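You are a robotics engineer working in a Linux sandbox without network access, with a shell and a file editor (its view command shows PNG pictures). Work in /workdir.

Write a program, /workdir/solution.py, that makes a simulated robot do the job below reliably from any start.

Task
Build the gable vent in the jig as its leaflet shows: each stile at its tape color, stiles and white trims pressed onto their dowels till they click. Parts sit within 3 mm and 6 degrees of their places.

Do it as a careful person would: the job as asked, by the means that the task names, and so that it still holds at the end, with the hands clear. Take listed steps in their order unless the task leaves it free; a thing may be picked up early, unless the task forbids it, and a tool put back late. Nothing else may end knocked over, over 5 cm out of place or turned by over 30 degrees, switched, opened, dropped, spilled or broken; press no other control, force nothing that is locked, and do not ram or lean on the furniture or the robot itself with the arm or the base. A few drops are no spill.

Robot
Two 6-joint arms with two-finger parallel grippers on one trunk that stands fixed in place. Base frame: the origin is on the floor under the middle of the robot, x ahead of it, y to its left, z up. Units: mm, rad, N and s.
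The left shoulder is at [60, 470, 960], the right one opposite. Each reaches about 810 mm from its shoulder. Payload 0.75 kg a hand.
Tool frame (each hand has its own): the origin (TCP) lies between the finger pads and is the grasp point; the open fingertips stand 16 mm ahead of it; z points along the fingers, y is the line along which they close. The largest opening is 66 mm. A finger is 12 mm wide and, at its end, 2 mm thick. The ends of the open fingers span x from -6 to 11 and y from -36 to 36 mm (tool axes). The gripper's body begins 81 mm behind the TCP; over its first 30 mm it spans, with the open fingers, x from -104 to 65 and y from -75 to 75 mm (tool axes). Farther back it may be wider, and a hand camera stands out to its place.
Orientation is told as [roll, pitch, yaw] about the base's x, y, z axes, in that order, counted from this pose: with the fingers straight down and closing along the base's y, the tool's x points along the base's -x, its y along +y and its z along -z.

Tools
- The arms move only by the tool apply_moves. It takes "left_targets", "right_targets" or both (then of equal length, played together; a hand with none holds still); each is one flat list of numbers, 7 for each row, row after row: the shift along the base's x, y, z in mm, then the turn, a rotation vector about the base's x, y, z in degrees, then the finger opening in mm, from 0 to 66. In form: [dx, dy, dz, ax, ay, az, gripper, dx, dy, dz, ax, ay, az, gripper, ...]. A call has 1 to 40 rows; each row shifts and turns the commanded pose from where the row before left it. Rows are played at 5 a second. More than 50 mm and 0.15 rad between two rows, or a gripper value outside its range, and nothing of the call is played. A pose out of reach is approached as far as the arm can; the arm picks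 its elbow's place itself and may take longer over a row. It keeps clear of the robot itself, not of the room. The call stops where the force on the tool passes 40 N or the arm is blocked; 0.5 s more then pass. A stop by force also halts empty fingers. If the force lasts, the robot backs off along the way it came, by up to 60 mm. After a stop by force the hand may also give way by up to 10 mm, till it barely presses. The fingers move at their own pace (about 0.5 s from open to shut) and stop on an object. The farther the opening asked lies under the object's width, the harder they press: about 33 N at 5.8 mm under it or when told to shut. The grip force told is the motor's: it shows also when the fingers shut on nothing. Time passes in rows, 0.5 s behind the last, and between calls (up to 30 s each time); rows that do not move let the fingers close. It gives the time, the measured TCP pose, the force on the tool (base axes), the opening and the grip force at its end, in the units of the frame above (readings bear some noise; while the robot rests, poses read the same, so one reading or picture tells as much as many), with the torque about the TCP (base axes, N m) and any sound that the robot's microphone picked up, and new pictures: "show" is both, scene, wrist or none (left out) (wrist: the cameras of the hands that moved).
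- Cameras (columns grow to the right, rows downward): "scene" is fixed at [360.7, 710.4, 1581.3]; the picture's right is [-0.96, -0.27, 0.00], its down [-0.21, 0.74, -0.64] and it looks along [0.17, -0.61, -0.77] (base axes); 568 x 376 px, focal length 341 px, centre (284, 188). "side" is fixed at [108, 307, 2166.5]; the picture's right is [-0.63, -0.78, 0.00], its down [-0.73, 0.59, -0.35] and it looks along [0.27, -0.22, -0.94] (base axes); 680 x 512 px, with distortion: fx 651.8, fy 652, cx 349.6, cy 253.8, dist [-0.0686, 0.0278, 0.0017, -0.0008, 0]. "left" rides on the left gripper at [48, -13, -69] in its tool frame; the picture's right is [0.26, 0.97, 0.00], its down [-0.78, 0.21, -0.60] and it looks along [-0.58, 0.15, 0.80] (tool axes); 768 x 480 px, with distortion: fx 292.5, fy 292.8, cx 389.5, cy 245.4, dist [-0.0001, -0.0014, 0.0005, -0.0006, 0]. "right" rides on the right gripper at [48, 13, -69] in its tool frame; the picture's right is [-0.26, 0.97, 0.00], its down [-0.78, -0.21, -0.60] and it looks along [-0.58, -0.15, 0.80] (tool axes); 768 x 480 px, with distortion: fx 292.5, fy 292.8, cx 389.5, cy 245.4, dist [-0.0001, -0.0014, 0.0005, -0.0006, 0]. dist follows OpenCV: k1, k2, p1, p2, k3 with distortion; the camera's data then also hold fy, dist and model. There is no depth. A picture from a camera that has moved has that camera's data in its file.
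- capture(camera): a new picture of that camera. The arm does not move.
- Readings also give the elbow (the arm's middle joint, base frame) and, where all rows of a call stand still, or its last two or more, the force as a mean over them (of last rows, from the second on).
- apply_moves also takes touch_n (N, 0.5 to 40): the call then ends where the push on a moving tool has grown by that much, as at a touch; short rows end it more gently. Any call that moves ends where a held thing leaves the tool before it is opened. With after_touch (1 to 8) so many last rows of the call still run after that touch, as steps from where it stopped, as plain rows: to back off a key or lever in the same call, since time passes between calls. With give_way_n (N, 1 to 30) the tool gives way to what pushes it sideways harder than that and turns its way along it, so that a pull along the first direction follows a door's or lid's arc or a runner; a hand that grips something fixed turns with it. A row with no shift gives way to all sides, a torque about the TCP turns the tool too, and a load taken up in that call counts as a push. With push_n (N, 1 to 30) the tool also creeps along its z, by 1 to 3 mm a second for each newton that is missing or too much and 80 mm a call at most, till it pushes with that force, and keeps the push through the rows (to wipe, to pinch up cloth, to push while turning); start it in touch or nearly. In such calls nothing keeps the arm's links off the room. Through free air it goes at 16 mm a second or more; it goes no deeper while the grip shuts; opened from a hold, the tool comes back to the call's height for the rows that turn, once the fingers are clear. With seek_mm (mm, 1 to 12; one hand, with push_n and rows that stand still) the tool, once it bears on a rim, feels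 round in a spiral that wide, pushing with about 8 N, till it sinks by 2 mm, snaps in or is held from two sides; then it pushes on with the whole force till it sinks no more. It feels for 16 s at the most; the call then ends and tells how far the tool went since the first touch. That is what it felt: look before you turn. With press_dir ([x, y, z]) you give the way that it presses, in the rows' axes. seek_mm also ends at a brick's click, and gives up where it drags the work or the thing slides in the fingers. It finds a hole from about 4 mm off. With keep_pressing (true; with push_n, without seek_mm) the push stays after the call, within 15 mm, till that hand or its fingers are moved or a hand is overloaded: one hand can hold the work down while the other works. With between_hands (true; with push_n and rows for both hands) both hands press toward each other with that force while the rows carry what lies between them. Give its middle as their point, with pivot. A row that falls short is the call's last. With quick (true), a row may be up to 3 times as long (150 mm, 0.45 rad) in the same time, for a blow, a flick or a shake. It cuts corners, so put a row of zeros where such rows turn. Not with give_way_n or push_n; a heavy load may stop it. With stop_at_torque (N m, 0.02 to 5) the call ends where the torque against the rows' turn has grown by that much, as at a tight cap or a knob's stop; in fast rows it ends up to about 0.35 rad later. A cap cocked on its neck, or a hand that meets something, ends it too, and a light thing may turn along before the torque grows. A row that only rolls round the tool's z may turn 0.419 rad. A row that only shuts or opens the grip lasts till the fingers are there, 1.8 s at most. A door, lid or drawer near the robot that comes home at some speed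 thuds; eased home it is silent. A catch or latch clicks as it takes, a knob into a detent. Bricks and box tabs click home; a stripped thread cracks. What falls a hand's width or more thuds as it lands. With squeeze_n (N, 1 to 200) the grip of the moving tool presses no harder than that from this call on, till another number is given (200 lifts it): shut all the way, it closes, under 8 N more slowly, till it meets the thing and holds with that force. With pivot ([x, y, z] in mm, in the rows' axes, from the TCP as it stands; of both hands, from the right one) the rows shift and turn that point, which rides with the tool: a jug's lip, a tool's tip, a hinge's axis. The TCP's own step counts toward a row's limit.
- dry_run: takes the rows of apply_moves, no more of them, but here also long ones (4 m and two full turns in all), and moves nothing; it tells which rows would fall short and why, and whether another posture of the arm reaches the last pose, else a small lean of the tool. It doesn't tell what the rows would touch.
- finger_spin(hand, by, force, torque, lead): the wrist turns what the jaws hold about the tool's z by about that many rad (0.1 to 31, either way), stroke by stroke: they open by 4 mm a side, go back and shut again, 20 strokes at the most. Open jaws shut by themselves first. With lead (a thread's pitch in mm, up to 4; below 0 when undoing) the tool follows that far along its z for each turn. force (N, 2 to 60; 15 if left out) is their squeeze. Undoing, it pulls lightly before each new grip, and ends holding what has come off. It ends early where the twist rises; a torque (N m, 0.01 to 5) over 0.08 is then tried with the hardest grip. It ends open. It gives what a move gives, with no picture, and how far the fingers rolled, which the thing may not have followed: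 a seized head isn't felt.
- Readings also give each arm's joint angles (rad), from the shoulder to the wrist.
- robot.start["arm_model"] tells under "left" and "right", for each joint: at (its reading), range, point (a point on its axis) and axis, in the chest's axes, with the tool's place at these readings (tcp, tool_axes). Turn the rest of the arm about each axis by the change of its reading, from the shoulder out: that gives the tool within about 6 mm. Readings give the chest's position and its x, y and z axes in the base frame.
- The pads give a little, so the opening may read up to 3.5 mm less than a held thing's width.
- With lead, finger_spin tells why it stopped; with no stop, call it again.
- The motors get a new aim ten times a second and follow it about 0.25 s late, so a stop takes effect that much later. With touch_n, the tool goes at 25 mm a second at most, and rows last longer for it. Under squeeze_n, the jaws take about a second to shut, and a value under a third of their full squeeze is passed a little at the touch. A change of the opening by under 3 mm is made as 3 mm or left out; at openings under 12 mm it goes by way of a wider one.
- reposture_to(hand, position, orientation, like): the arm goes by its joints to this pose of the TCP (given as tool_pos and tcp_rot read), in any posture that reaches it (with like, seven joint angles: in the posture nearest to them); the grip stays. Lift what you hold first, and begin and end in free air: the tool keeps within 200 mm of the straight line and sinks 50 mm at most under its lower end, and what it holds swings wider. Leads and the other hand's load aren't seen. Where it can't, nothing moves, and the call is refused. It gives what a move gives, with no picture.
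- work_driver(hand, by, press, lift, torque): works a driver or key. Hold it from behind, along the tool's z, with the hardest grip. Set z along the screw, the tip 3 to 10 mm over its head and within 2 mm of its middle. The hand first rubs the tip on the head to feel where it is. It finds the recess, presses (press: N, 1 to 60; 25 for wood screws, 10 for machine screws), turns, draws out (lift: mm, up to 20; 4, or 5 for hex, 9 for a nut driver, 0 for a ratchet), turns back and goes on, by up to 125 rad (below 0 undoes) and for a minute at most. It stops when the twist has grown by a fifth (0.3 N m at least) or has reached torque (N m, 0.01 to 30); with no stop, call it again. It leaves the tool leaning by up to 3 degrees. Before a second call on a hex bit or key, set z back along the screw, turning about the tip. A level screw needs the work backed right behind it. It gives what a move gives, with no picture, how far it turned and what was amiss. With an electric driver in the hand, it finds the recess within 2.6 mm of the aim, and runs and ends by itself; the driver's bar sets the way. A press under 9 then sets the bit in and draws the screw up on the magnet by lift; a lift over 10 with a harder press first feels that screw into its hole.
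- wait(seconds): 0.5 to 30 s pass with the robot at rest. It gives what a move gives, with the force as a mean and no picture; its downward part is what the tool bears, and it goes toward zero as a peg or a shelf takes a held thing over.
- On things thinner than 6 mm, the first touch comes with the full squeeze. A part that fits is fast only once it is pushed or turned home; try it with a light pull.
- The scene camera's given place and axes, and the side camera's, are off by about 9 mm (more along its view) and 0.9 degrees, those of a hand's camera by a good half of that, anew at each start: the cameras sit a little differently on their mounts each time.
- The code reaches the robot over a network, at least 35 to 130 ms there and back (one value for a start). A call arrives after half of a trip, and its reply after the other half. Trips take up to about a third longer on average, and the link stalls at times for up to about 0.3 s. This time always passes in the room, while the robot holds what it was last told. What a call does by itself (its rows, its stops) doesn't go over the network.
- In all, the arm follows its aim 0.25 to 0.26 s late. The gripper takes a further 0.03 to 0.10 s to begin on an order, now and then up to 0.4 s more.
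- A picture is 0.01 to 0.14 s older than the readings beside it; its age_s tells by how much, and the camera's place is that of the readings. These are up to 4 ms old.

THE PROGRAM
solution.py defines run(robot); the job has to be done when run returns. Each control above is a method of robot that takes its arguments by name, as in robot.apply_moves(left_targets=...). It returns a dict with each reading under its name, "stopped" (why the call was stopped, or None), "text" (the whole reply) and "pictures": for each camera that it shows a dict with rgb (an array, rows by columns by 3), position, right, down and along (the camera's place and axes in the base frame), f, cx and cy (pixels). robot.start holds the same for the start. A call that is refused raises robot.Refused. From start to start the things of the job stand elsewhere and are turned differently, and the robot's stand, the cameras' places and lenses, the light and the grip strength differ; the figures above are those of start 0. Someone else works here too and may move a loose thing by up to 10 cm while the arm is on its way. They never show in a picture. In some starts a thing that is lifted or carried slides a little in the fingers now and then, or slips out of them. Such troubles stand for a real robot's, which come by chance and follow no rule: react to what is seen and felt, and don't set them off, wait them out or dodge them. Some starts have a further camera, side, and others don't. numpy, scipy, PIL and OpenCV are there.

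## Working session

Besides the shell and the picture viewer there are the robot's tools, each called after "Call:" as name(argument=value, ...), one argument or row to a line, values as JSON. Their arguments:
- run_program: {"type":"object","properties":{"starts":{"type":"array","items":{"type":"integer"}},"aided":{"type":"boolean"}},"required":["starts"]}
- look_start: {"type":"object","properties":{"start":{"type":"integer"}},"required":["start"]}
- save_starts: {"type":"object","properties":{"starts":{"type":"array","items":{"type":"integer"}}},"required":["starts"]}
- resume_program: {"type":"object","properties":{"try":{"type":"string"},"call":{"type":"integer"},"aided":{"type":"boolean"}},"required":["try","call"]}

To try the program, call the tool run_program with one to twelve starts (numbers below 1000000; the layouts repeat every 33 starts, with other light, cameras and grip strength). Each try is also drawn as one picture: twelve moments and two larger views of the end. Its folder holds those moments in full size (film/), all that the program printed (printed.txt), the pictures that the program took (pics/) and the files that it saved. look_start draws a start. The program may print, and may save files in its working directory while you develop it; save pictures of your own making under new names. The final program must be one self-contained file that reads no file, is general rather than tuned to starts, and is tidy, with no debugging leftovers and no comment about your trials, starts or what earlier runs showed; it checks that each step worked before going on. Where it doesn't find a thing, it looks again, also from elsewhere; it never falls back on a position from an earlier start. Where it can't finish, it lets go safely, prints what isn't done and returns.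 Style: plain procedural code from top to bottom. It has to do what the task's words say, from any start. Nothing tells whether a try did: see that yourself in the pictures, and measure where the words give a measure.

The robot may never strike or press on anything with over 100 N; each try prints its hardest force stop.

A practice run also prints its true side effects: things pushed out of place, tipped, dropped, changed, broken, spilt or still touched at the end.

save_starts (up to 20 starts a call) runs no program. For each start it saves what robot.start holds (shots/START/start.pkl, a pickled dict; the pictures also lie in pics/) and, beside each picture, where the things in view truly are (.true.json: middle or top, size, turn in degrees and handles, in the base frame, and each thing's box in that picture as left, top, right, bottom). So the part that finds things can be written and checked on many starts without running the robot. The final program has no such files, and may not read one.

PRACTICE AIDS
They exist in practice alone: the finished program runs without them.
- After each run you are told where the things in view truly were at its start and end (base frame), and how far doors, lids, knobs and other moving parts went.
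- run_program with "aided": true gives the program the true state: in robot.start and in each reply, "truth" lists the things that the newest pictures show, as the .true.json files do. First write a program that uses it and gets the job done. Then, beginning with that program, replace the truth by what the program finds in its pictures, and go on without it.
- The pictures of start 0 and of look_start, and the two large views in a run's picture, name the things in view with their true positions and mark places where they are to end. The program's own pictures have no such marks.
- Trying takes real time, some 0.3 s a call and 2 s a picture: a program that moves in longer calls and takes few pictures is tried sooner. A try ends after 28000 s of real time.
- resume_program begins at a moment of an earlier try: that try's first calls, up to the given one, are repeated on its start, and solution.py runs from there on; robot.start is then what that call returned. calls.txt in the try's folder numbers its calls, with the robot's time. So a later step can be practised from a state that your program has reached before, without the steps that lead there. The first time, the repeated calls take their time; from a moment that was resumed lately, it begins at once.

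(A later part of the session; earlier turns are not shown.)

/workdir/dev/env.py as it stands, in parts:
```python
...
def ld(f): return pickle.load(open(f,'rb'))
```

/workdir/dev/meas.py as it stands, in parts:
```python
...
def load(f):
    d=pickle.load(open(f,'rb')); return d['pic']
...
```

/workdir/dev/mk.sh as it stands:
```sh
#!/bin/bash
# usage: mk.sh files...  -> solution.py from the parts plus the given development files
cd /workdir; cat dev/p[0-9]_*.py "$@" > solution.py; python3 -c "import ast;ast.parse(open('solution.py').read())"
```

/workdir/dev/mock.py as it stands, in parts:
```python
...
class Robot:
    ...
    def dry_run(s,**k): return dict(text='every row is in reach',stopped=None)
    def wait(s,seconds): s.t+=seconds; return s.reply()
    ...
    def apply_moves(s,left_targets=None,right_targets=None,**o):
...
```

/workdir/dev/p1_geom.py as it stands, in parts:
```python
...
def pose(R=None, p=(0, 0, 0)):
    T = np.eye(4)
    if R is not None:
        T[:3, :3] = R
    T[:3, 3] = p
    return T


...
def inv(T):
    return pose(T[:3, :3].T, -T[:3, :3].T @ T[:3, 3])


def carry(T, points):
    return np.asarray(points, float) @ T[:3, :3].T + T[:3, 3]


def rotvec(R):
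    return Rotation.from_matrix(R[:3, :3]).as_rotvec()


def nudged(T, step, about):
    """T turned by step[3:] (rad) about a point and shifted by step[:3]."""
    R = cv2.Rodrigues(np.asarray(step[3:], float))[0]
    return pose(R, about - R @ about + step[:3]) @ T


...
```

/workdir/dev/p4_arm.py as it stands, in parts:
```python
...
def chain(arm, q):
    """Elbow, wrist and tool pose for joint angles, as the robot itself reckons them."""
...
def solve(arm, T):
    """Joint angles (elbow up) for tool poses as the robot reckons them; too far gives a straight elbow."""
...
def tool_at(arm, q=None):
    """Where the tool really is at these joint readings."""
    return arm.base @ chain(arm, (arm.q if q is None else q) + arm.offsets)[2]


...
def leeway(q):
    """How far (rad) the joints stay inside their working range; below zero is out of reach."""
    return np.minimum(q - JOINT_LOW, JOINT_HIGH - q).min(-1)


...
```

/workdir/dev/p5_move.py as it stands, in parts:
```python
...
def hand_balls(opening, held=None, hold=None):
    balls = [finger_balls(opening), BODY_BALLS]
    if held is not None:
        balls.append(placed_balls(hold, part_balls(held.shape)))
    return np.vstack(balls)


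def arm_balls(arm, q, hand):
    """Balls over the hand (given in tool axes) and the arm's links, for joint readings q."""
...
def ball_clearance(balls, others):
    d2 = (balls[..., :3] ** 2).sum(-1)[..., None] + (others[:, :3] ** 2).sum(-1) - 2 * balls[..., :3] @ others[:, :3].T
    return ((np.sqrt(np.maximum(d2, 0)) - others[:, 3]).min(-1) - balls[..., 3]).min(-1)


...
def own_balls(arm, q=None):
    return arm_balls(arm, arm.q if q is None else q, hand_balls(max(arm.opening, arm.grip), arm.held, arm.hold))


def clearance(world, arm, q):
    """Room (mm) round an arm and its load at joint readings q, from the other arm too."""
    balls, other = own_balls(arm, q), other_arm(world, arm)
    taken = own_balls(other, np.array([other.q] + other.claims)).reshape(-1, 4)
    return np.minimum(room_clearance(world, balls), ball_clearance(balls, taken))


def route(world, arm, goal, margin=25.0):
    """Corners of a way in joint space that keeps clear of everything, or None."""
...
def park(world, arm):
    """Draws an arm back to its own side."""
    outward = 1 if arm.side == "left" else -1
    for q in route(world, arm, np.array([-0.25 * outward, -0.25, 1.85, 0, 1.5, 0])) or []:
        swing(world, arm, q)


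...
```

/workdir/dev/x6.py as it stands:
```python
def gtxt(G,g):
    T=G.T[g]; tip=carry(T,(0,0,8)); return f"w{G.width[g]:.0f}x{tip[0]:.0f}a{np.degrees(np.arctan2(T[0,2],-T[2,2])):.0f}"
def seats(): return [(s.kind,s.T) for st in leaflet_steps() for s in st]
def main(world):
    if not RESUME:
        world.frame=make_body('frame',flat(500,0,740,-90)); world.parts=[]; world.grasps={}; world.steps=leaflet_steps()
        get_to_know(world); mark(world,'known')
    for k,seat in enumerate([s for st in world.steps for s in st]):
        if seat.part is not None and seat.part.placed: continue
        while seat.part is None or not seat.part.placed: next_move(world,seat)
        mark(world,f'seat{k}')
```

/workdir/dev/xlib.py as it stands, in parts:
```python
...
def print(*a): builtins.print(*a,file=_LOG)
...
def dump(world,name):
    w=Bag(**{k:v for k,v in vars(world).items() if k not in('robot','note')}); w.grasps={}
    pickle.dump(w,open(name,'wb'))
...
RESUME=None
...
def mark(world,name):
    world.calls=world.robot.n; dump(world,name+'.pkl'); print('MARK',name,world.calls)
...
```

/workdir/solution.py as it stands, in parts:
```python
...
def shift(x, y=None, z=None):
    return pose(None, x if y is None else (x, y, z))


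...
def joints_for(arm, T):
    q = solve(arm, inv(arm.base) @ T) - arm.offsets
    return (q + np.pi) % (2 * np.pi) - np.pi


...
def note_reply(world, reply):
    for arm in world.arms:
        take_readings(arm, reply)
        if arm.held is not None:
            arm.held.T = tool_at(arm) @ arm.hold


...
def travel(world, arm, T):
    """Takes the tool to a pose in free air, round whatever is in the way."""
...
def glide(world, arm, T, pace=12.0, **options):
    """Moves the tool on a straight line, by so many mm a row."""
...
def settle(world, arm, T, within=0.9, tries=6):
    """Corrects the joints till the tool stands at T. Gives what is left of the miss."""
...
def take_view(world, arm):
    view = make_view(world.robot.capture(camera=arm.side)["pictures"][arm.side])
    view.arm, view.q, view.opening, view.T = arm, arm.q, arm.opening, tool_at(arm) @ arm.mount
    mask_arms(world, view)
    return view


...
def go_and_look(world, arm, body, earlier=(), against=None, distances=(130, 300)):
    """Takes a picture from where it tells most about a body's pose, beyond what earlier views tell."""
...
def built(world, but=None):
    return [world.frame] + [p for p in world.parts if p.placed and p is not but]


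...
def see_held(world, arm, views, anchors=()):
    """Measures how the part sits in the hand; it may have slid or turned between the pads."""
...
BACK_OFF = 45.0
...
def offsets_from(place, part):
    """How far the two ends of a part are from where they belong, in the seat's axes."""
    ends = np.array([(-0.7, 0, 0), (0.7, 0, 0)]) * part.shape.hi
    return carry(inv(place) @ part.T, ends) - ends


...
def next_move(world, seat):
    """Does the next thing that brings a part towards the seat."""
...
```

Call:
run_program(
  starts=[7],
  aided=true,
)

```text
start 7: the program crashed; ended at 291 s after 163 calls; force stops 0; side effects: none; picture: runs/018_start7/film.png
truly, at the start (base frame, mm): end board middle [481.0, -238.0, 773.0], turned -91.0 degrees; end board middle [515.0, -239.0, 773.0], turned -91.0 degrees; cedar slat middle [311.0, -236.0, 770.0], turned -91.0 degrees; cedar slat middle [345.0, -236.0, 770.0], turned -91.0 degrees; cedar slat middle [379.0, -237.0, 770.0], turned -91.0 degrees; cedar slat middle [413.0, -237.0, 770.0], turned -91.0 degrees; cedar slat middle [447.0, -238.0, 770.0], turned -91.0 degrees; blue taped stile middle [426.0, 241.0, 767.0], turned 0.0 degrees; green taped stile middle [508.0, 288.0, 767.0], turned 2.0 degrees; long trim middle [401.0, 371.0, 749.0], turned -4.0 degrees; long trim middle [568.0, 501.0, 749.0], turned -8.0 degrees; short trim middle [432.0, -420.0, 749.0], turned 176.0 degrees; short trim middle [615.0, -391.0, 749.0], turned -1.0 degrees; slat rack middle [413.0, -237.0, 750.0], turned -91.0 degrees; screen frame middle [430.0, 30.0, 753.0], turned -90.0 degrees; gable vent leaflet middle [698.0, -88.0, 873.0], turned -96.0 degrees
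truly, at the end (base frame, mm): end board middle [481.0, -238.0, 773.0], turned -91.0 degrees; end board middle [515.0, -239.0, 773.0], turned -91.0 degrees; cedar slat middle [311.0, -236.0, 770.0], turned -91.0 degrees; cedar slat middle [345.0, -236.0, 770.0], turned -91.0 degrees; cedar slat middle [379.0, -237.0, 770.0], turned -91.0 degrees; cedar slat middle [413.0, -237.0, 770.0], turned -91.0 degrees; cedar slat middle [447.0, -238.0, 770.0], turned -91.0 degrees; blue taped stile middle [426.0, 241.0, 767.0], turned 0.0 degrees; green taped stile middle [508.0, 31.0, 780.0], turned -90.0 degrees; long trim middle [401.0, 371.0, 749.0], turned -4.0 degrees; long trim middle [568.0, 501.0, 749.0], turned -8.0 degrees; short trim middle [432.0, -420.0, 749.0], turned 176.0 degrees; short trim middle [615.0, -391.0, 749.0], turned -1.0 degrees; screen frame middle [429.0, 31.0, 753.0], turned -90.0 degrees; gable vent leaflet middle [698.0, -88.0, 873.0], turned -96.0 degrees; slat rack middle [413.0, -237.0, 750.0], turned -91.0 degrees
Traceback (most recent call last):
  File "solution.py", line 2033, in run
    try: main(world)
         ~~~~^^^^^^^
  File "solution.py", line 2060, in main
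    while seat.part is None or not seat.part.placed: next_move(world,seat)
                                                     ~~~~~~~~~^^^^^^^^^^^^
  File "solution.py", line 1951, in next_move
    drive_home(world, seat, snaps)
    ~~~~~~~~~~^^^^^^^^^^^^^^^^^^^^
  File "solution.py", line 1917, in drive_home
    push(world, seat, end * reach, force)
    ~~~~^^^^^^^^^^^^^^^^^^^^^^^^^^^^^^^^^
  File "solution.py", line 1879, in push
    glide(world, arm, shift(-5 * way) @ tool, 7)
    ~~~~~^^^^^^^^^^^^^^^^^^^^^^^^^^^^^^^^^^^^^^^
  File "solution.py", line 835, in glide
    follow(world, arm, path, **options)
    ~~~~~~^^^^^^^^^^^^^^^^^^^^^^^^^^^^^
  File "solution.py", line 779, in follow
    stopped = send(world, arm, chain(arm, aims)[2], **options)
  File "solution.py", line 759, in send
    take_command(world, arm)
    ~~~~~~~~~~~~^^^^^^^^^^^^
  File "solution.py", line 865, in take_command
    note_reply(world, world.robot.reposture_to(hand=arm.side, position=arm.aim[:3, 3].tolist(),
                      ~~~~~~~~~~~~~~~~~~~~~~~~^^^^^^^^^^^^^^^^^^^^^^^^^^^^^^^^^^^^^^^^^^^^^^^^^
  File "solution.py", line 2015, in f
    s.n+=1; r=getattr(s.r,k)(**kw)
              ~~~~~~~~~~~~~~^^^^^^
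Refused: it found no way there; nothing moved
```

```bash
cd /workdir; grep -v " fit \| search \| spot \| sight " runs/018_start7/log.txt | cut -c1-260 | tail -60
```

```text
   43 rack [ 416.04 -235.6   739.33] 89.56 [0.75 0.66 0.92 0.93 0.91 0.4  0.37] 466.02
   44 rack [ 416.42 -235.3   739.55] -90.42 [0.79 0.92 0.92 0.94 0.93 0.94 0.9 ] 593.1
   45 rack [ 382.19 -235.03  739.63] 89.44 [0.68 0.9  0.91 0.91 0.91 0.38 0.  ] 447.42
   46 rack [ 382.61 -234.98  739.75] -90.36 [0.   0.81 0.91 0.93 0.9  0.51 0.88] 448.55
   47 rack [ 449.94 -236.42  739.39] 89.72 [0.   0.64 0.66 0.93 0.93 0.4  0.5 ] 430.56
   48 rack [ 450.39 -235.96  739.65] -90.43 [0.91 0.91 0.95 0.94 0.68 0.9  0.01] 570.91
   49 leaflet [605.76 -75.75 741.33] -95.31 22.57 0.88 268
MARK known 58
  plan green stile left w22x3a30 0.6 pick
      resting green stile [-0.3 -0.2  0.3 -0.8  0.   0.1] True
      resting green stile [-1.5 -0.9 -0.8  0.2  0.2 -0. ] True
      closed left 21.4 of 22.0 squeeze 32.4
  plan green stile left w22x3a30 0.2 seat
      hold change [-0.6 -0.2  1.6  0.7 -0.3  0.1]
      hold change [ 0.2 -0.  -0.1 -0.2 -0.1 -0. ]
      seen at [ 0.4 -0.2 18.5  0.4 -1.  19. ]
      sink [ 0.9  1.  15.3  0.9  0.4 15.8] force [-3.8  2.5 -0.4]
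      sink [ 0.   0.2 12.3  0.   0.4 12.7] force [-0.3  1.   1.3]
      sink [-0.7 -0.4 12.2 -0.7 -1.1 12.3] force [-3.7  1.8  0.6]
      sink [ 0.1  0.4 11.9  0.1  0.9 12.5] force [-5.1  4.3  3. ]
      sink [ 1.3  1.1 11.6  1.3  1.7 12.7] force [-6.4  6.1  5.2]
      hold change [-1.  -1.  -0.1 -0.5  0.2 -0.1]
      seen at [ 0.3  0.2 11.7  0.3  0.6 12.3]
      hold change [ 0.8  1.1  0.6 -0.   0.1 -0. ]
      seen at [ 0.7  1.3 20.4  0.7  1.3 19.6]
      sink [ 2.   2.3 17.9  2.   2.6 19.3] force [-2.6  2.   0.7]
      sink [ 0.4  0.6 14.8  0.4  0.6 15.2] force [ 1.2 -0.4 -0.6]
      sink [ 1.6  1.2 15.9  1.6  0.9 16.9] force [-3.1  1.9 -0.2]
      sink [-0.4 -0.5 12.8 -0.4 -0.7 12.5] force [ 0.  -0.3 -0.4]
      sink [ 0.3  1.2 14.2  0.3  1.7 14.6] force [ 0.  -0.3 -0.2]
      sink [ 0.9  0.8 14.   0.8  0.6 14.8] force [-2.4  2.4  1. ]
      sink [ 1.3  0.4 13.1  1.3 -0.3 14.1] force [-1.4  1.7  0.4]
      hold change [-0.5  0.3 -0.5  0.   0.   0.1]
      seen at [ 0.8  0.6 12.7  0.8  0.2 13.6]
      hold change [ 0.1  0.1 -0.1  0.   0.1  0. ]
      seen at [-0.3 -0.7 18.9 -0.3 -1.3 18.1]
      sink [-0.5  0.1 13.1 -0.5  0.9 13.3] force [-0.2  0.5 -0.3]
      sink [ 0.8  2.  12.5  0.8  1.2 14.1] force [-2.7  2.4  2.4]
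      sink [ 0.5  1.8 12.5  0.5  1.3 13.5] force [-5.3  5.9  5.3]
      sink [ 0.5  1.5 12.8  0.5  1.4 13.2] force [-7.7  8.4  7.8]
      hold change [-0.5 -0.2 -0.  -0.2 -0.   0.2]
      seen at [ 1.3  0.9 12.8  1.3  1.6 13.2]
      hold change [ 0.3  0.4 -4.7  0.5  1.3 -0. ]
      seen at [-0.1 -0.8 14.2 -0.1  0.2  9.8]
      sink [ 0.3  1.  17.5  0.3  0.5 18.4] force [ 1.1  0.  -1. ]
      sink [ 0.8  2.2 15.3  0.8  1.8 15.4] force [-4.3  2.   0.3]
      sink [ 0.4  0.4 13.1  0.4  0.2 13.2] force [-0.3 -0.8  0.7]
      sink [ 0.3 -0.8 11.1  0.3 -0.6 11.4] force [0.  0.1 0.3]
      sink [ 1.2  0.7 11.3  1.2  1.  11.5] force [-1.2  0.1 -0.8]
      sink [0.2 0.  8.4 0.2 0.6 8.9] force [ 0.6 -1.3 -0.2]
      sink [ 0.1 -0.2  7.9  0.1 -0.3  7.8] force [-1.7  1.9  1.1]
      sink [ 0.8  0.4  5.7  0.8 -0.4  5.8] force [-0.9  1.3  0.6]
      sink [-1.3 -1.1  1.  -1.3 -0.9  1.2] force [ 3.6 -2.5  3.8]
      hold change [ 1.3  0.8  0.4  0.3 -0.2  0. ]
      seen at [-1.2 -0.3  1.2 -1.2 -0.1  1.9]
      seated at [-0.8 -0.1  1.3 -0.8  0.   1.5]
  >> 162 left hand out of reach, approached as far as the arm can: row 3 (row 3: the arm would meet the other arm; short by 6.0 mm and 0.017 rad)
```

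View /workdir/runs/018_start7/film.png

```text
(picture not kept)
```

```bash
cd /workdir; cat dev/env.py | head -30; cat > tmp/t30.py <<'E'
import sys; sys.path.insert(0,'dev')
exec(open('dev/env.py').read())
import pickle,glob
rows=[]
for f in ['runs/018_start7/world.pkl']+glob.glob('runs/017_*/world.pkl'):
    w=pickle.load(open(f,'rb'))
    A={a.side:a for a in w.arms}
    X=[];Y=[]
    for e in w.log:
        if e[0]=='press' or e[7]: continue
        side,start,goal,q,aim,way,F,_=e
        arm=A[side]
        T=chain(arm,q+1e-5*np.eye(7,6))[2]
        J=np.array([np.r_[T[i,:3,3]-T[6,:3,3],rotvec(T[i]@inv(T[6]))] for i in range(6)]).T/1e-5
        Ji=np.linalg.inv(J).T[:3]   # force per joint torque
        d=(aim-q+np.pi)%(2*np.pi)-np.pi
        up,fo=np.sin(q[1]+0.2),np.sin(q[1]+q[2])
        tool=chain(arm,q)[2][:3,2]; rad=np.array([np.cos(q[0]),np.sin(q[0]),0])
        cols=[Ji[:,i]*d[i] for i in range(6)]+[Ji[:,1]*up,Ji[:,1]*fo,Ji[:,2]*fo,Ji[:,1]*(tool@rad),Ji[:,2]*(tool@rad)]
        X.append(np.array(cols).T);Y.append(F)
    X=np.vstack(X);Y=np.concatenate(Y)
    k=np.linalg.lstsq(X,-Y,rcond=None)[0]
    print(f[5:17],len(Y)//3,(k/1000).round(2),'res',(X@k+Y).std().round(2),'raw',Y.std().round(2))
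E
python3 tmp/t30.py
```

```text
import glob,pickle,time,json,sys
for _f in sorted(glob.glob('/workdir/dev/p[0-9]_*.py'))+['/workdir/dev/dbg.py']:
    exec(compile(open(_f).read(),_f,'exec'))
np.set_printoptions(precision=2,suppress=True,linewidth=160)
def ld(f): return pickle.load(open(f,'rb'))
018_start7/w 105 [ 35.61  38.93  19.11   0.38 -64.67  -1.35   0.3    0.32   0.17  -0.1   -0.17] res 1.35 raw 2.47
017_start33/ 29 [ 23.41  37.92  35.12  -6.45 -21.03   0.98   0.87  -0.19   0.3    0.7    0.3 ] res 0.76 raw 1.76
017_start43/ 26 [  4.58  38.47  31.05   2.84 -26.46   2.94   0.64   0.23   0.26  -0.03   0.12] res 0.69 raw 1.66
017_start36/ 28 [ 14.33  37.21  25.66  -7.92 -21.07   2.23   0.65   0.24   0.05   0.25   0.61] res 0.77 raw 1.44
017_start42/ 27 [ -1.79  34.14  26.14  -3.02 -30.77   4.13   0.72   0.26   0.2   -0.07   0.19] res 0.64 raw 1.44
017_start52/ 28 [  7.77  39.28  32.28  -4.16 -22.39   0.88   0.88   0.07   0.12   0.24   0.56] res 0.64 raw 1.63
017_start65/ 27 [ 15.42  40.4   28.73   3.4  -18.83  -2.2    1.03   0.39   0.18  -0.38   0.2 ] res 0.73 raw 1.6
017_start63/ 29 [  7.88  38.5   24.76  -2.64 -23.76   2.52   1.09   0.18   0.14  -0.06   0.24] res 0.81 raw 1.56
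017_start46/ 29 [  6.36  41.3   33.14 -13.49 -10.91   8.62   0.4    0.32   0.11   0.38   0.45] res 0.74 raw 1.59
```

```bash
cd /workdir; cat > dev/x7.py <<'E'
def raw(world,arm,rows,**o):
    r=world.robot.apply_moves(**{arm.side+'_targets':np.concatenate([np.r_[x,arm.grip] for x in rows]).tolist()},**o)
    note_reply(world,r); print('   t',r['time'],'F',arm.force,'Tq',r[arm.side+'_ft_torque'],'stopped',r['stopped'],[k for k in r if k not in world.keys]); return r
def main(world):
    seat=world.steps[0][0]; place=world.frame.T@seat.T; rim=seat.depth
    arm,observer=world.arms
    def tool(height, aside=(0, 0)): return place @ shift(*aside, height) @ inv(arm.hold)
    def look():
        see_held(world, arm, [take_view(world, arm), take_view(world, observer)], built(world))
        print("      seen at", offsets_from(place, arm.held).round(1).ravel())
    if RESUME.endswith('known'):
        next_move(world,seat); part=arm.held
        travel(world, arm, tool(rim + 24)); settle(world, arm, tool(rim + 24), 2.0, 2)
        arm.claims = list(joints_for(arm, np.array([tool(rim), tool(1), tool(1) @ shift(0, 0, -BACK_OFF)])))
        own_view = take_view(world, arm)
        see_held(world, arm, [own_view, go_and_look(world, observer, part, [own_view], built(world))], built(world))
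        glide(world, arm, tool(rim + 5), 5); settle(world, arm, tool(rim + 5), 1.2, 3); look()
        mark(world,'hover')
    world.keys=set(world.robot.wait(seconds=0.5))
    settle(world, arm, tool(rim + 3,(1.5,1.5)), 0.8, 6); look()
    Z=np.zeros(6)
    raw(world,arm,[Z]*5,push_n=8,seek_mm=3,press_dir=[0,0,-1]); print(offsets_from(place, arm.held).round(1).ravel()); look()
    raw(world,arm,[Z]*3); print(offsets_from(place, arm.held).round(1).ravel())
    raw(world,arm,[Z]*10,push_n=18,press_dir=[0,0,-1]); print(offsets_from(place, arm.held).round(1).ravel()); look()
    raw(world,arm,[Z]*3); print(offsets_from(place, arm.held).round(1).ravel())
    raw(world,arm,[Z]*10,push_n=28,give_way_n=3,press_dir=[0,0,-1]); print(offsets_from(place, arm.held).round(1).ravel()); look()
    raw(world,arm,[Z]*3); print(offsets_from(place, arm.held).round(1).ravel())
E
cat > dev/rs.sh <<'E'
#!/bin/bash
# usage: rs.sh NNN_startS/mark main.py   (mark "-" = no resume)
cd /workdir; dev/mk.sh dev/xlib.py $2
if [ "$1" != "-" ]; then sed -i "s#^RESUME=None#RESUME='$1'#" solution.py; grep "MARK $(basename $1) " runs/$(dirname $1)/log.txt; fi
E
chmod +x dev/rs.sh; dev/rs.sh 018_start7/known dev/x7.py
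cat > dev/lg.sh <<'E'
#!/bin/bash
grep -v " fit \| search \| spot \| sight \| rack \[" /workdir/runs/$1*/log.txt | cut -c1-${3:-230} | tail -${2:-60}
E
chmod +x dev/lg.sh
```

```text
MARK known 58
```

Call:
resume_program(
  try="018_start7",
  call=58,
  aided=true,
)

```text
start 7: the program crashed; ended at 147 s after 0 calls; force stops 0; side effects: none; picture: runs/019_start7/film.png
truly, at the start (base frame, mm): end board middle [481.0, -238.0, 773.0], turned -91.0 degrees; end board middle [515.0, -239.0, 773.0], turned -91.0 degrees; cedar slat middle [311.0, -236.0, 770.0], turned -91.0 degrees; cedar slat middle [345.0, -236.0, 770.0], turned -91.0 degrees; cedar slat middle [379.0, -237.0, 770.0], turned -91.0 degrees; cedar slat middle [413.0, -237.0, 770.0], turned -91.0 degrees; cedar slat middle [447.0, -238.0, 770.0], turned -91.0 degrees; blue taped stile middle [426.0, 241.0, 767.0], turned 0.0 degrees; green taped stile middle [508.0, 288.0, 767.0], turned 2.0 degrees; long trim middle [401.0, 371.0, 749.0], turned -4.0 degrees; long trim middle [568.0, 501.0, 749.0], turned -8.0 degrees; short trim middle [432.0, -420.0, 749.0], turned 176.0 degrees; short trim middle [615.0, -391.0, 749.0], turned -1.0 degrees; slat rack middle [413.0, -237.0, 750.0], turned -91.0 degrees; screen frame middle [430.0, 30.0, 753.0], turned -90.0 degrees; gable vent leaflet middle [698.0, -88.0, 873.0], turned -96.0 degrees
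truly, at the end (base frame, mm): end board middle [481.0, -238.0, 773.0], turned -91.0 degrees; end board middle [515.0, -239.0, 773.0], turned -91.0 degrees; cedar slat middle [311.0, -236.0, 770.0], turned -91.0 degrees; cedar slat middle [345.0, -236.0, 770.0], turned -91.0 degrees; cedar slat middle [379.0, -237.0, 770.0], turned -91.0 degrees; cedar slat middle [413.0, -237.0, 770.0], turned -91.0 degrees; cedar slat middle [447.0, -238.0, 770.0], turned -91.0 degrees; blue taped stile middle [426.0, 241.0, 767.0], turned 0.0 degrees; green taped stile middle [508.0, 288.0, 767.0], turned 2.0 degrees; long trim middle [401.0, 371.0, 749.0], turned -4.0 degrees; long trim middle [568.0, 501.0, 749.0], turned -8.0 degrees; short trim middle [432.0, -420.0, 749.0], turned 176.0 degrees; short trim middle [615.0, -391.0, 749.0], turned -1.0 degrees; slat rack middle [413.0, -237.0, 750.0], turned -91.0 degrees
Traceback (most recent call last):
  File "solution.py", line 2033, in run
    try: main(world)
         ~~~~^^^^^^^
  File "solution.py", line 2062, in main
    next_move(world,seat); part=arm.held
    ~~~~~~~~~^^^^^^^^^^^^
  File "solution.py", line 1938, in next_move
    print("  plan", seat.kind, plan.arm.side, gtxt(grasps_of(world, seat.kind), plan.grasp), round(plan.cost, 1), "pick" if arm is None else ways.move[a, index])  #dev
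                                              ^^^^
NameError: name 'gtxt' is not defined
```

```bash
cd /workdir; dev/lg.sh 019 40 300
```

```text
(no output)
```

```bash
cd /workdir; head -3 dev/x6.py >> dev/xlib.py; sed -i 1,3d dev/x6.py
python3 - <<'E'
s=open('dev/xlib.py').read()
s=s.replace("""    try: main(world)
    finally: dump(world,'world.pkl')""","""    try: main(world)
    except Exception:
        import traceback; print(traceback.format_exc(limit=-4)); builtins.print('EXCEPTION')
    dump(world,'world.pkl')""")
open('dev/xlib.py','w').write(s)
E
dev/rs.sh 018_start7/known dev/x7.py
```

```text
MARK known 58
```

Call:
resume_program(
  try="018_start7",
  call=58,
  aided=true,
)

```text
start 7: the program ran to its end; ended at 214 s after 37 calls; force stops 0; side effects: gv stile1 is still touched; picture: runs/020_start7/film.png
truly, at the start (base frame, mm): end board middle [481.0, -238.0, 773.0], turned -91.0 degrees; end board middle [515.0, -239.0, 773.0], turned -91.0 degrees; cedar slat middle [311.0, -236.0, 770.0], turned -91.0 degrees; cedar slat middle [345.0, -236.0, 770.0], turned -91.0 degrees; cedar slat middle [379.0, -237.0, 770.0], turned -91.0 degrees; cedar slat middle [413.0, -237.0, 770.0], turned -91.0 degrees; cedar slat middle [447.0, -238.0, 770.0], turned -91.0 degrees; blue taped stile middle [426.0, 241.0, 767.0], turned 0.0 degrees; green taped stile middle [508.0, 288.0, 767.0], turned 2.0 degrees; long trim middle [401.0, 371.0, 749.0], turned -4.0 degrees; long trim middle [568.0, 501.0, 749.0], turned -8.0 degrees; short trim middle [432.0, -420.0, 749.0], turned 176.0 degrees; short trim middle [615.0, -391.0, 749.0], turned -1.0 degrees; slat rack middle [413.0, -237.0, 750.0], turned -91.0 degrees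; screen frame middle [430.0, 30.0, 753.0], turned -90.0 degrees; gable vent leaflet middle [698.0, -88.0, 873.0], turned -96.0 degrees
truly, at the end (base frame, mm): end board middle [481.0, -238.0, 773.0], turned -91.0 degrees; end board middle [515.0, -239.0, 773.0], turned -91.0 degrees; cedar slat middle [311.0, -236.0, 770.0], turned -91.0 degrees; cedar slat middle [345.0, -236.0, 770.0], turned -91.0 degrees; cedar slat middle [379.0, -237.0, 770.0], turned -91.0 degrees; cedar slat middle [413.0, -237.0, 770.0], turned -91.0 degrees; cedar slat middle [447.0, -238.0, 770.0], turned -91.0 degrees; blue taped stile middle [426.0, 241.0, 767.0], turned 0.0 degrees; green taped stile middle [510.0, 29.0, 779.0], turned -90.0 degrees; long trim middle [401.0, 371.0, 749.0], turned -4.0 degrees; long trim middle [568.0, 501.0, 749.0], turned -8.0 degrees; short trim middle [432.0, -420.0, 749.0], turned 176.0 degrees; short trim middle [615.0, -391.0, 749.0], turned -1.0 degrees; screen frame middle [431.0, 29.0, 753.0], turned -90.0 degrees; gable vent leaflet middle [698.0, -88.0, 873.0], turned -96.0 degrees; slat rack middle [413.0, -237.0, 750.0], turned -91.0 degrees
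```

```bash
cd /workdir; dev/lg.sh 020 40 300
```

```text
  plan green stile left w22x3a30 0.6 pick
      resting green stile [-0.4  0.   0.2 -0.7  0.1  0.1] True
      resting green stile [-1.3 -0.8 -1.4  0.3  0.2 -0. ] True
      closed left 21.4 of 22.0 squeeze 32.2
      hold change [ 0.9 -0.4  2.3  0.6 -0.8  0.5]
      hold change [ 0.   0.1 -0.2 -0.  -0.1  0.1]
      seen at [ 0.1  0.3 18.4  0.1  0.7 19. ]
MARK hover 79
      hold change [ 0.2  0.1  0.2 -0.1 -0.  -0. ]
      seen at [ 1.3  1.3 16.8  1.3  1.2 17.5]
  >> 84 the left tool went since the first touch: [-2.1, 1.0, -11.9] | stopped in row 5 (left hand): it sank and bears again, or is held from two sides; the commanded pose is now the measured one
   t 204.0 F [-2.5  2.2  6. ] Tq [-0.09, -0.11, -0.01] stopped stopped in row 5 (left hand): it sank and bears again, or is held from two sides; the commanded pose is now the measured one ["left joints allow a turn about the tool's z of", 'the left tool went since the first touch', 'stopped in row 5
[ 1.3  1.4 -0.7  1.3 -0.   2.4]
      hold change [-1.1 -0.2  0.6 -0.7  0.8  0.2]
      seen at [0.2 0.9 1.2 0.2 0.1 1.7]
   t 205.5 F [-3.2  1.9  3.5] Tq [-0.05, -0.09, -0.02] stopped None ["left joints allow a turn about the tool's z of"]
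[0.2 0.9 1.2 0.2 0.1 1.7]
   t 208.1 F [-12.   13.7  17.9] Tq [-0.03, 0.24, -0.18] stopped None ["left joints allow a turn about the tool's z of"]
[ 1.2  2.9 -0.6  1.2  0.5  2.3]
      hold change [-0.9 -1.1  0.4 -0.4  0.6  0.4]
      seen at [0.3 1.1 0.8 0.3 0.1 1.6]
   t 209.7 F [-12.5  13.1  17.7] Tq [-0.04, 0.21, -0.21] stopped None ["left joints allow a turn about the tool's z of"]
[0.4 1.1 0.8 0.4 0.1 1.6]
  >> 92 heard: snap
   t 212.2 F [-5.7  7.2 26. ] Tq [-0.23, 0.32, -0.24] stopped None ["left joints allow a turn about the tool's z of", 'heard']
[  3.6   0.5 -11.5   3.3   0.8  -1.4]
      hold change [-3.8  0.2  6.8 -1.3  2.9 -0.5]
      seen at [-0.6  1.1 -0.1 -0.7  0.2  0.4]
   t 213.8 F [-5.7  7.1 25.1] Tq [-0.22, 0.27, -0.22] stopped None ["left joints allow a turn about the tool's z of"]
[-0.6  1.1 -0.1 -0.7  0.2  0.4]
```

```bash
cd /workdir
cat > dev/x8.py <<'E'
def main(world):
    left,right=world.arms; rng=np.random.default_rng(1); out=[]
    for rep in range(5):
        # right arm to a random pose in the middle
        while True:
            R=Rotation.from_quat(rng.normal(size=4)).as_matrix(); T=pose(R,(rng.uniform(380,480),rng.uniform(-60,40),rng.uniform(900,980)))
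            q=joints_for(right,T)
            if leeway(q)>0.2 and abs(q[3])<1.8 and clearance(world,right,q)>40: break
        right.grip=(66,10,22,40,66)[rep]; left.grip=(66,30,66,20,0)[rep]
        park(world,left); travel(world,right,T)
        for k in range(3):
            for _ in range(20000):
                R=Rotation.from_quat(rng.normal(size=4)).as_matrix(); T0=pose(R,T[:3,3]+rng.normal(0,110,3))
                q=joints_for(left,T0)
                if leeway(q)>0.3 and abs(q[3])<1.8 and 45<ball_clearance(own_balls(left,q),own_balls(right))<75 and clearance(world,left,q)>45 and route(world,left,q): break
            travel(world,left,T0)
            for j in range(10):
                for _ in range(2000):
                    d=np.r_[rng.normal(0,2.2,3),rng.normal(0,0.008,3)]
                    Ts=[left.aim]
                    for i in range(40): Ts.append(nudged(Ts[-1],d,Ts[-1][:3,3]))
                    Q=solve(left,np.array(Ts[1:]))
                    if leeway(Q).min()>0.05 and np.abs(np.diff(Q,axis=0)).max()<0.1:
                        c=ball_clearance(arm_balls(left,Q,hand_balls(left.grip)),own_balls(right))
                        if c[-1]<-5: break
                r=world.robot.dry_run(left_targets=np.tile(np.r_[d[:3],np.degrees(d[3:]),left.grip],40).tolist())
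                m=re.search(r'rows? (\d+)',r['text'])
                if len(out)<3: print(r['text'][:700],list(r))
                i=int(m.group(1))-1 if m else 39
                print(rep,k,j,i,c[i].round(1),c[max(i-1,0)].round(1),'other arm' in r['text'])
                out.append(dict(Q=Q,qr=right.q,aimr=right.aim,text=r['text'],ol=left.grip,orr=right.grip))
    pickle.dump(out,open('probe.pkl','wb'))
E
dev/rs.sh 018_start7/known dev/x8.py
```

```text
MARK known 58
```

Call:
resume_program(
  try="018_start7",
  call=58,
  aided=true,
)

```text
start 7: the program ran to its end; ended at 296 s after 181 calls; force stops 0; side effects: none; picture: runs/021_start7/film.png
truly, at the start (base frame, mm): end board middle [481.0, -238.0, 773.0], turned -91.0 degrees; end board middle [515.0, -239.0, 773.0], turned -91.0 degrees; cedar slat middle [311.0, -236.0, 770.0], turned -91.0 degrees; cedar slat middle [345.0, -236.0, 770.0], turned -91.0 degrees; cedar slat middle [379.0, -237.0, 770.0], turned -91.0 degrees; cedar slat middle [413.0, -237.0, 770.0], turned -91.0 degrees; cedar slat middle [447.0, -238.0, 770.0], turned -91.0 degrees; blue taped stile middle [426.0, 241.0, 767.0], turned 0.0 degrees; green taped stile middle [508.0, 288.0, 767.0], turned 2.0 degrees; long trim middle [401.0, 371.0, 749.0], turned -4.0 degrees; long trim middle [568.0, 501.0, 749.0], turned -8.0 degrees; short trim middle [432.0, -420.0, 749.0], turned 176.0 degrees; short trim middle [615.0, -391.0, 749.0], turned -1.0 degrees; slat rack middle [413.0, -237.0, 750.0], turned -91.0 degrees; screen frame middle [430.0, 30.0, 753.0], turned -90.0 degrees; gable vent leaflet middle [698.0, -88.0, 873.0], turned -96.0 degrees
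truly, at the end (base frame, mm): end board middle [481.0, -238.0, 773.0], turned -91.0 degrees; end board middle [515.0, -239.0, 773.0], turned -91.0 degrees; cedar slat middle [311.0, -236.0, 770.0], turned -91.0 degrees; cedar slat middle [345.0, -236.0, 770.0], turned -91.0 degrees; cedar slat middle [379.0, -237.0, 770.0], turned -91.0 degrees; cedar slat middle [413.0, -237.0, 770.0], turned -91.0 degrees; cedar slat middle [447.0, -238.0, 770.0], turned -91.0 degrees; blue taped stile middle [426.0, 241.0, 767.0], turned 0.0 degrees; green taped stile middle [508.0, 288.0, 767.0], turned 2.0 degrees; long trim middle [401.0, 371.0, 749.0], turned -4.0 degrees; long trim middle [568.0, 501.0, 749.0], turned -8.0 degrees; short trim middle [432.0, -420.0, 749.0], turned 176.0 degrees; short trim middle [615.0, -391.0, 749.0], turned -1.0 degrees; screen frame middle [430.0, 30.0, 753.0], turned -90.0 degrees; gable vent leaflet middle [698.0, -88.0, 873.0], turned -96.0 degrees; slat rack middle [413.0, -237.0, 750.0], turned -91.0 degrees
```

```bash
cd /workdir; head -c 1800 runs/021*/log.txt; echo; grep -E "^[0-9] [0-9] [0-9] " runs/021*/log.txt | awk '{printf "%s/%s/%s%s ", $1,$4,$5,($7=="True"?"":"!")} END{print ""}'; tail -5 runs/021*/log.txt | cut -c1-200
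```

```text
left hand would fall short: row 30, 31, 32, 33, 34, 35, 36, 37, 38, 39, 40 (row 30: the arm would meet the other arm; short by 5.0 mm and 0.0 rad; no clear posture reaches the last pose from here; it does with the tool turned by [-0.367, 0.384, -0.017] rad about the base axes) ['stopped', 'text', 'left hand would fall short', 'truth', 'pictures']
0 0 0 29 -25.6 -22.6 True
left hand would fall short: row 32, 33, 34, 35, 36, 37, 38, 39, 40 (row 32: the arm would meet the other arm; short by 4.0 mm and 0.017 rad; no clear posture reaches the last pose from here; it does with the tool turned by [-0.209, -0.244, -0.419] rad about the base axes) ['stopped', 'text', 'left hand would fall short', 'truth', 'pictures']
0 0 1 31 -23.4 -23.0 True
every row is in reach ['stopped', 'text', 'every row is in reach', 'truth', 'pictures']
0 0 2 39 -30.2 -29.6 False
0 0 3 39 -23.6 -20.0 False
0 0 4 29 -7.1 -6.2 True
0 0 5 23 -23.7 -21.9 True
0 0 6 39 -42.2 -41.2 False
0 0 7 35 -15.5 -11.2 True
0 0 8 30 -33.5 -31.5 True
0 0 9 39 -8.5 -5.8 False
0 1 0 39 -7.5 -5.6 False
0 1 1 31 -0.6 2.6 True
0 1 2 39 -27.0 -26.2 False
0 1 3 24 -4.4 -1.7 True
0 1 4 39 -6.7 -2.7 True
0 1 5 39 -26.9 -27.3 False
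0 1 6 32 -12.5 -9.0 True
0 1 7 39 -12.2 -10.5 False
0 1 8 39 -6.5 -5.0 False
0 1 9 39 -6.9 -5.5 False
0 2 0 39 -15.5 -15.6 False
0 2 1 39 -17.7 -19.4 False
0 2 2 39 -43.2 -40.2 False
0 2 3 39 -22.8 -21.6 False
0 2 4 39 -15.6 -14.5 False
0 2 5 39 -22.0 -20.5 False
0 2 6 39 -6.7 -5.9 False
0 2 7 19 -57.5 -54.3 True
0 2 8 22 -31.5 -34.3 True
0 2 9 39 -80.6 -77.2 False
1 0 0 39 -9.5 -7.5 False
1 0 1 39 -35.3 -39.3 False
1 0 2 39 -20.5 -20.6 False
1 0 3 39 -8.0 -7.1 False
1 0 4 39 -6.7 -7.1 False
1 0 5 39 -15.0 -14.4 False
1 0 6 39 -30.0 -27.9 False
1 0 7 39 -20.9 -20.9 False
1 0 8 39 -21.4 -21.4 False
1 0 
0/29/-25.6 0/31/-23.4 0/39/-30.2! 0/39/-23.6! 0/29/-7.1 0/23/-23.7 0/39/-42.2! 0/35/-15.5 0/30/-33.5 0/39/-8.5! 0/39/-7.5! 0/31/-0.6 0/39/-27.0! 0/24/-4.4 0/39/-6.7 0/39/-26.9! 0/32/-12.5 0/39/-12.2! 0/39/-6.5! 0/39/-6.9! 0/39/-15.5! 0/39/-17.7! 0/39/-43.2! 0/39/-22.8! 0/39/-15.6! 0/39/-22.0! 0/39/-6.7! 0/19/-57.5 0/22/-31.5 0/39/-80.6! 1/39/-9.5! 1/39/-35.3! 1/39/-20.5! 1/39/-8.0! 1/39/-6.7! 1/39/-15.0! 1/39/-30.0! 1/39/-20.9! 1/39/-21.4! 1/39/-14.1! 1/39/-9.5! 1/39/-6.0! 1/39/-5.4! 1/39/-24.9! 1/39/-14.9! 1/39/-22.5! 1/39/-13.5! 1/39/-13.9! 1/39/-14.6! 1/39/-13.9! 1/39/-12.9! 1/39/-7.4! 1/39/-6.3! 1/39/-6.3! 1/39/-24.0! 1/39/-26.3! 1/39/-12.2! 1/39/-17.0! 1/39/-23.0! 1/39/-22.3! 2/39/-7.0! 2/39/-15.9! 2/39/-34.0 2/39/-22.3! 2/39/-9.3! 2/39/-7.1! 2/39/-14.5! 2/39/-27.1! 2/39/-16.2! 2/39/-20.2! 2/39/-26.1! 2/39/-28.3! 2/39/-11.9! 2/39/-8.1! 2/39/-13.2! 2/39/-16.7! 2/39/-8.8! 2/39/-7.1! 2/39/-11.1! 2/39/-21.3! 2/39/-8.4! 2/39/-5.1! 2/39/-23.9! 2/39/-27.0! 2/39/-12.5! 2/39/-5.3! 2/39/-7.1! 2/39/-7.1! 2/39/-19.9! 2/39/-16.3! 3/39/-30.8 3/39/-18.8! 3/39/-16.8! 3/39/-5.7! 3/39/-19.0! 3/36/-27.5 3/39/-17.6! 3/39/-5.1! 3/39/-5.1! 3/39/-33.3! 3/39/-20.0! 3/39/-14.0! 3/39/-16.5! 3/39/-23.6!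 3/39/-18.2! 3/39/-17.3! 3/39/-19.0! 3/39/-28.9! 3/39/-16.7! 3/39/-14.3! 3/39/-15.7! 3/39/-5.1! 3/39/-23.5! 3/39/-9.4! 3/39/-21.2! 3/39/-17.9! 3/39/-24.5! 3/39/-7.8! 3/39/-18.0! 3/39/-13.4! 4/39/-10.7! 4/39/-7.8! 4/39/-24.7! 4/39/-21.5! 4/39/-5.2! 4/39/-11.3! 4/39/-13.5! 4/39/-24.5! 4/39/-6.7! 4/39/-7.2! 4/39/-8.8! 4/39/-13.9! 4/39/-7.9! 4/39/-8.5! 4/39/-36.4! 4/39/-25.2! 4/39/-25.0! 4/39/-22.9! 4/39/-12.9! 4/39/-18.1! 4/39/-6.3! 4/39/-8.5! 4/39/-28.3! 4/39/-10.6! 4/39/-5.1! 4/39/-27.8! 4/39/-14.3! 4/39/-12.7! 4/39/-16.0! 4/39/-14.9! 
4 2 5 39 -27.8 -22.9 False
4 2 6 39 -14.3 -15.3 False
4 2 7 39 -12.7 -13.5 False
4 2 8 39 -16.0 -14.7 False
4 2 9 39 -14.9 -10.9 False
```

```bash
cd /workdir; cat > tmp/t31.py <<'E'
exec(open('dev/env.py').read())
w=ld('runs/018_start7/world.pkl'); L,R=w.arms
print(ball_clearance(own_balls(L),own_balls(R)), L.opening,R.opening)
a,b=own_balls(L),own_balls(R); d=np.linalg.norm(a[:,None,:3]-b[None,:,:3],axis=2)-a[:,3:]-b[:,3]; i,j=np.unravel_index(d.argmin(),d.shape)
print(carry(inv(tool_at(L)),a[i,:3]),a[i,3],carry(inv(tool_at(R)),b[j,:3]),b[j,3])
w=ld('runs/021_start7/world.pkl'); L,R=w.arms
import re
for p in ld('runs/021_start7/probe.pkl'):
    m=re.search(r'rows? (\d+)',p['text'])
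    if not m: continue
    i=int(m.group(1))-1
    a=arm_balls(L,p['Q'][i],hand_balls(p['ol'])); b=arm_balls(R,p['qr'],hand_balls(p['orr']))
    d=np.linalg.norm(a[:,None,:3]-b[None,:,:3],axis=2)-a[:,3:]-b[:,3]; k,j=np.unravel_index(d.argmin(),d.shape)
    print(d.min().round(0),carry(inv(tool_at(L,p['Q'][i])),a[k,:3]).round(),carry(inv(tool_at(R,p['qr'])),b[j,:3]).round())
E
python3 tmp/t31.py
```

```text
-22.8825503011628 0.0 65.5
[ 50.  -0. -76.] 25.0 [ -7.98  46.49 -52.  ] 13.494
-26.0 [ 50.   0. -76.] [   0.  -28. -103.]
-23.0 [  42.    0. -108.] [  42.    0. -108.]
-7.0 [   0.    0. -200.] [   0.  -56. -103.]
-24.0 [  -0.   28. -103.] [   0.  -56. -103.]
-16.0 [   0.  -56. -103.] [  -0.    0. -200.]
-34.0 [   0.  -28. -103.] [   0.  -56. -103.]
-1.0 [ 4. 37.  2.] [  -0.    0. -200.]
-4.0 [  7.  44. -38.] [  -0.    0. -200.]
-7.0 [  4. -34.  15.] [  38.   95. -310.]
-13.0 [ 50.   0. -76.] [  19.   47. -255.]
-58.0 [ 50.   0. -76.] [  -0.    0. -200.]
-31.0 [  7.  44. -38.] [   0.  -56. -103.]
-34.0 [ -82.    0. -130.] [ 50.   0. -76.]
-31.0 [  9.  26. -67.] [ 50.  -0. -76.]
-27.0 [ -7.  21. -38.] [   0.   28. -103.]
```

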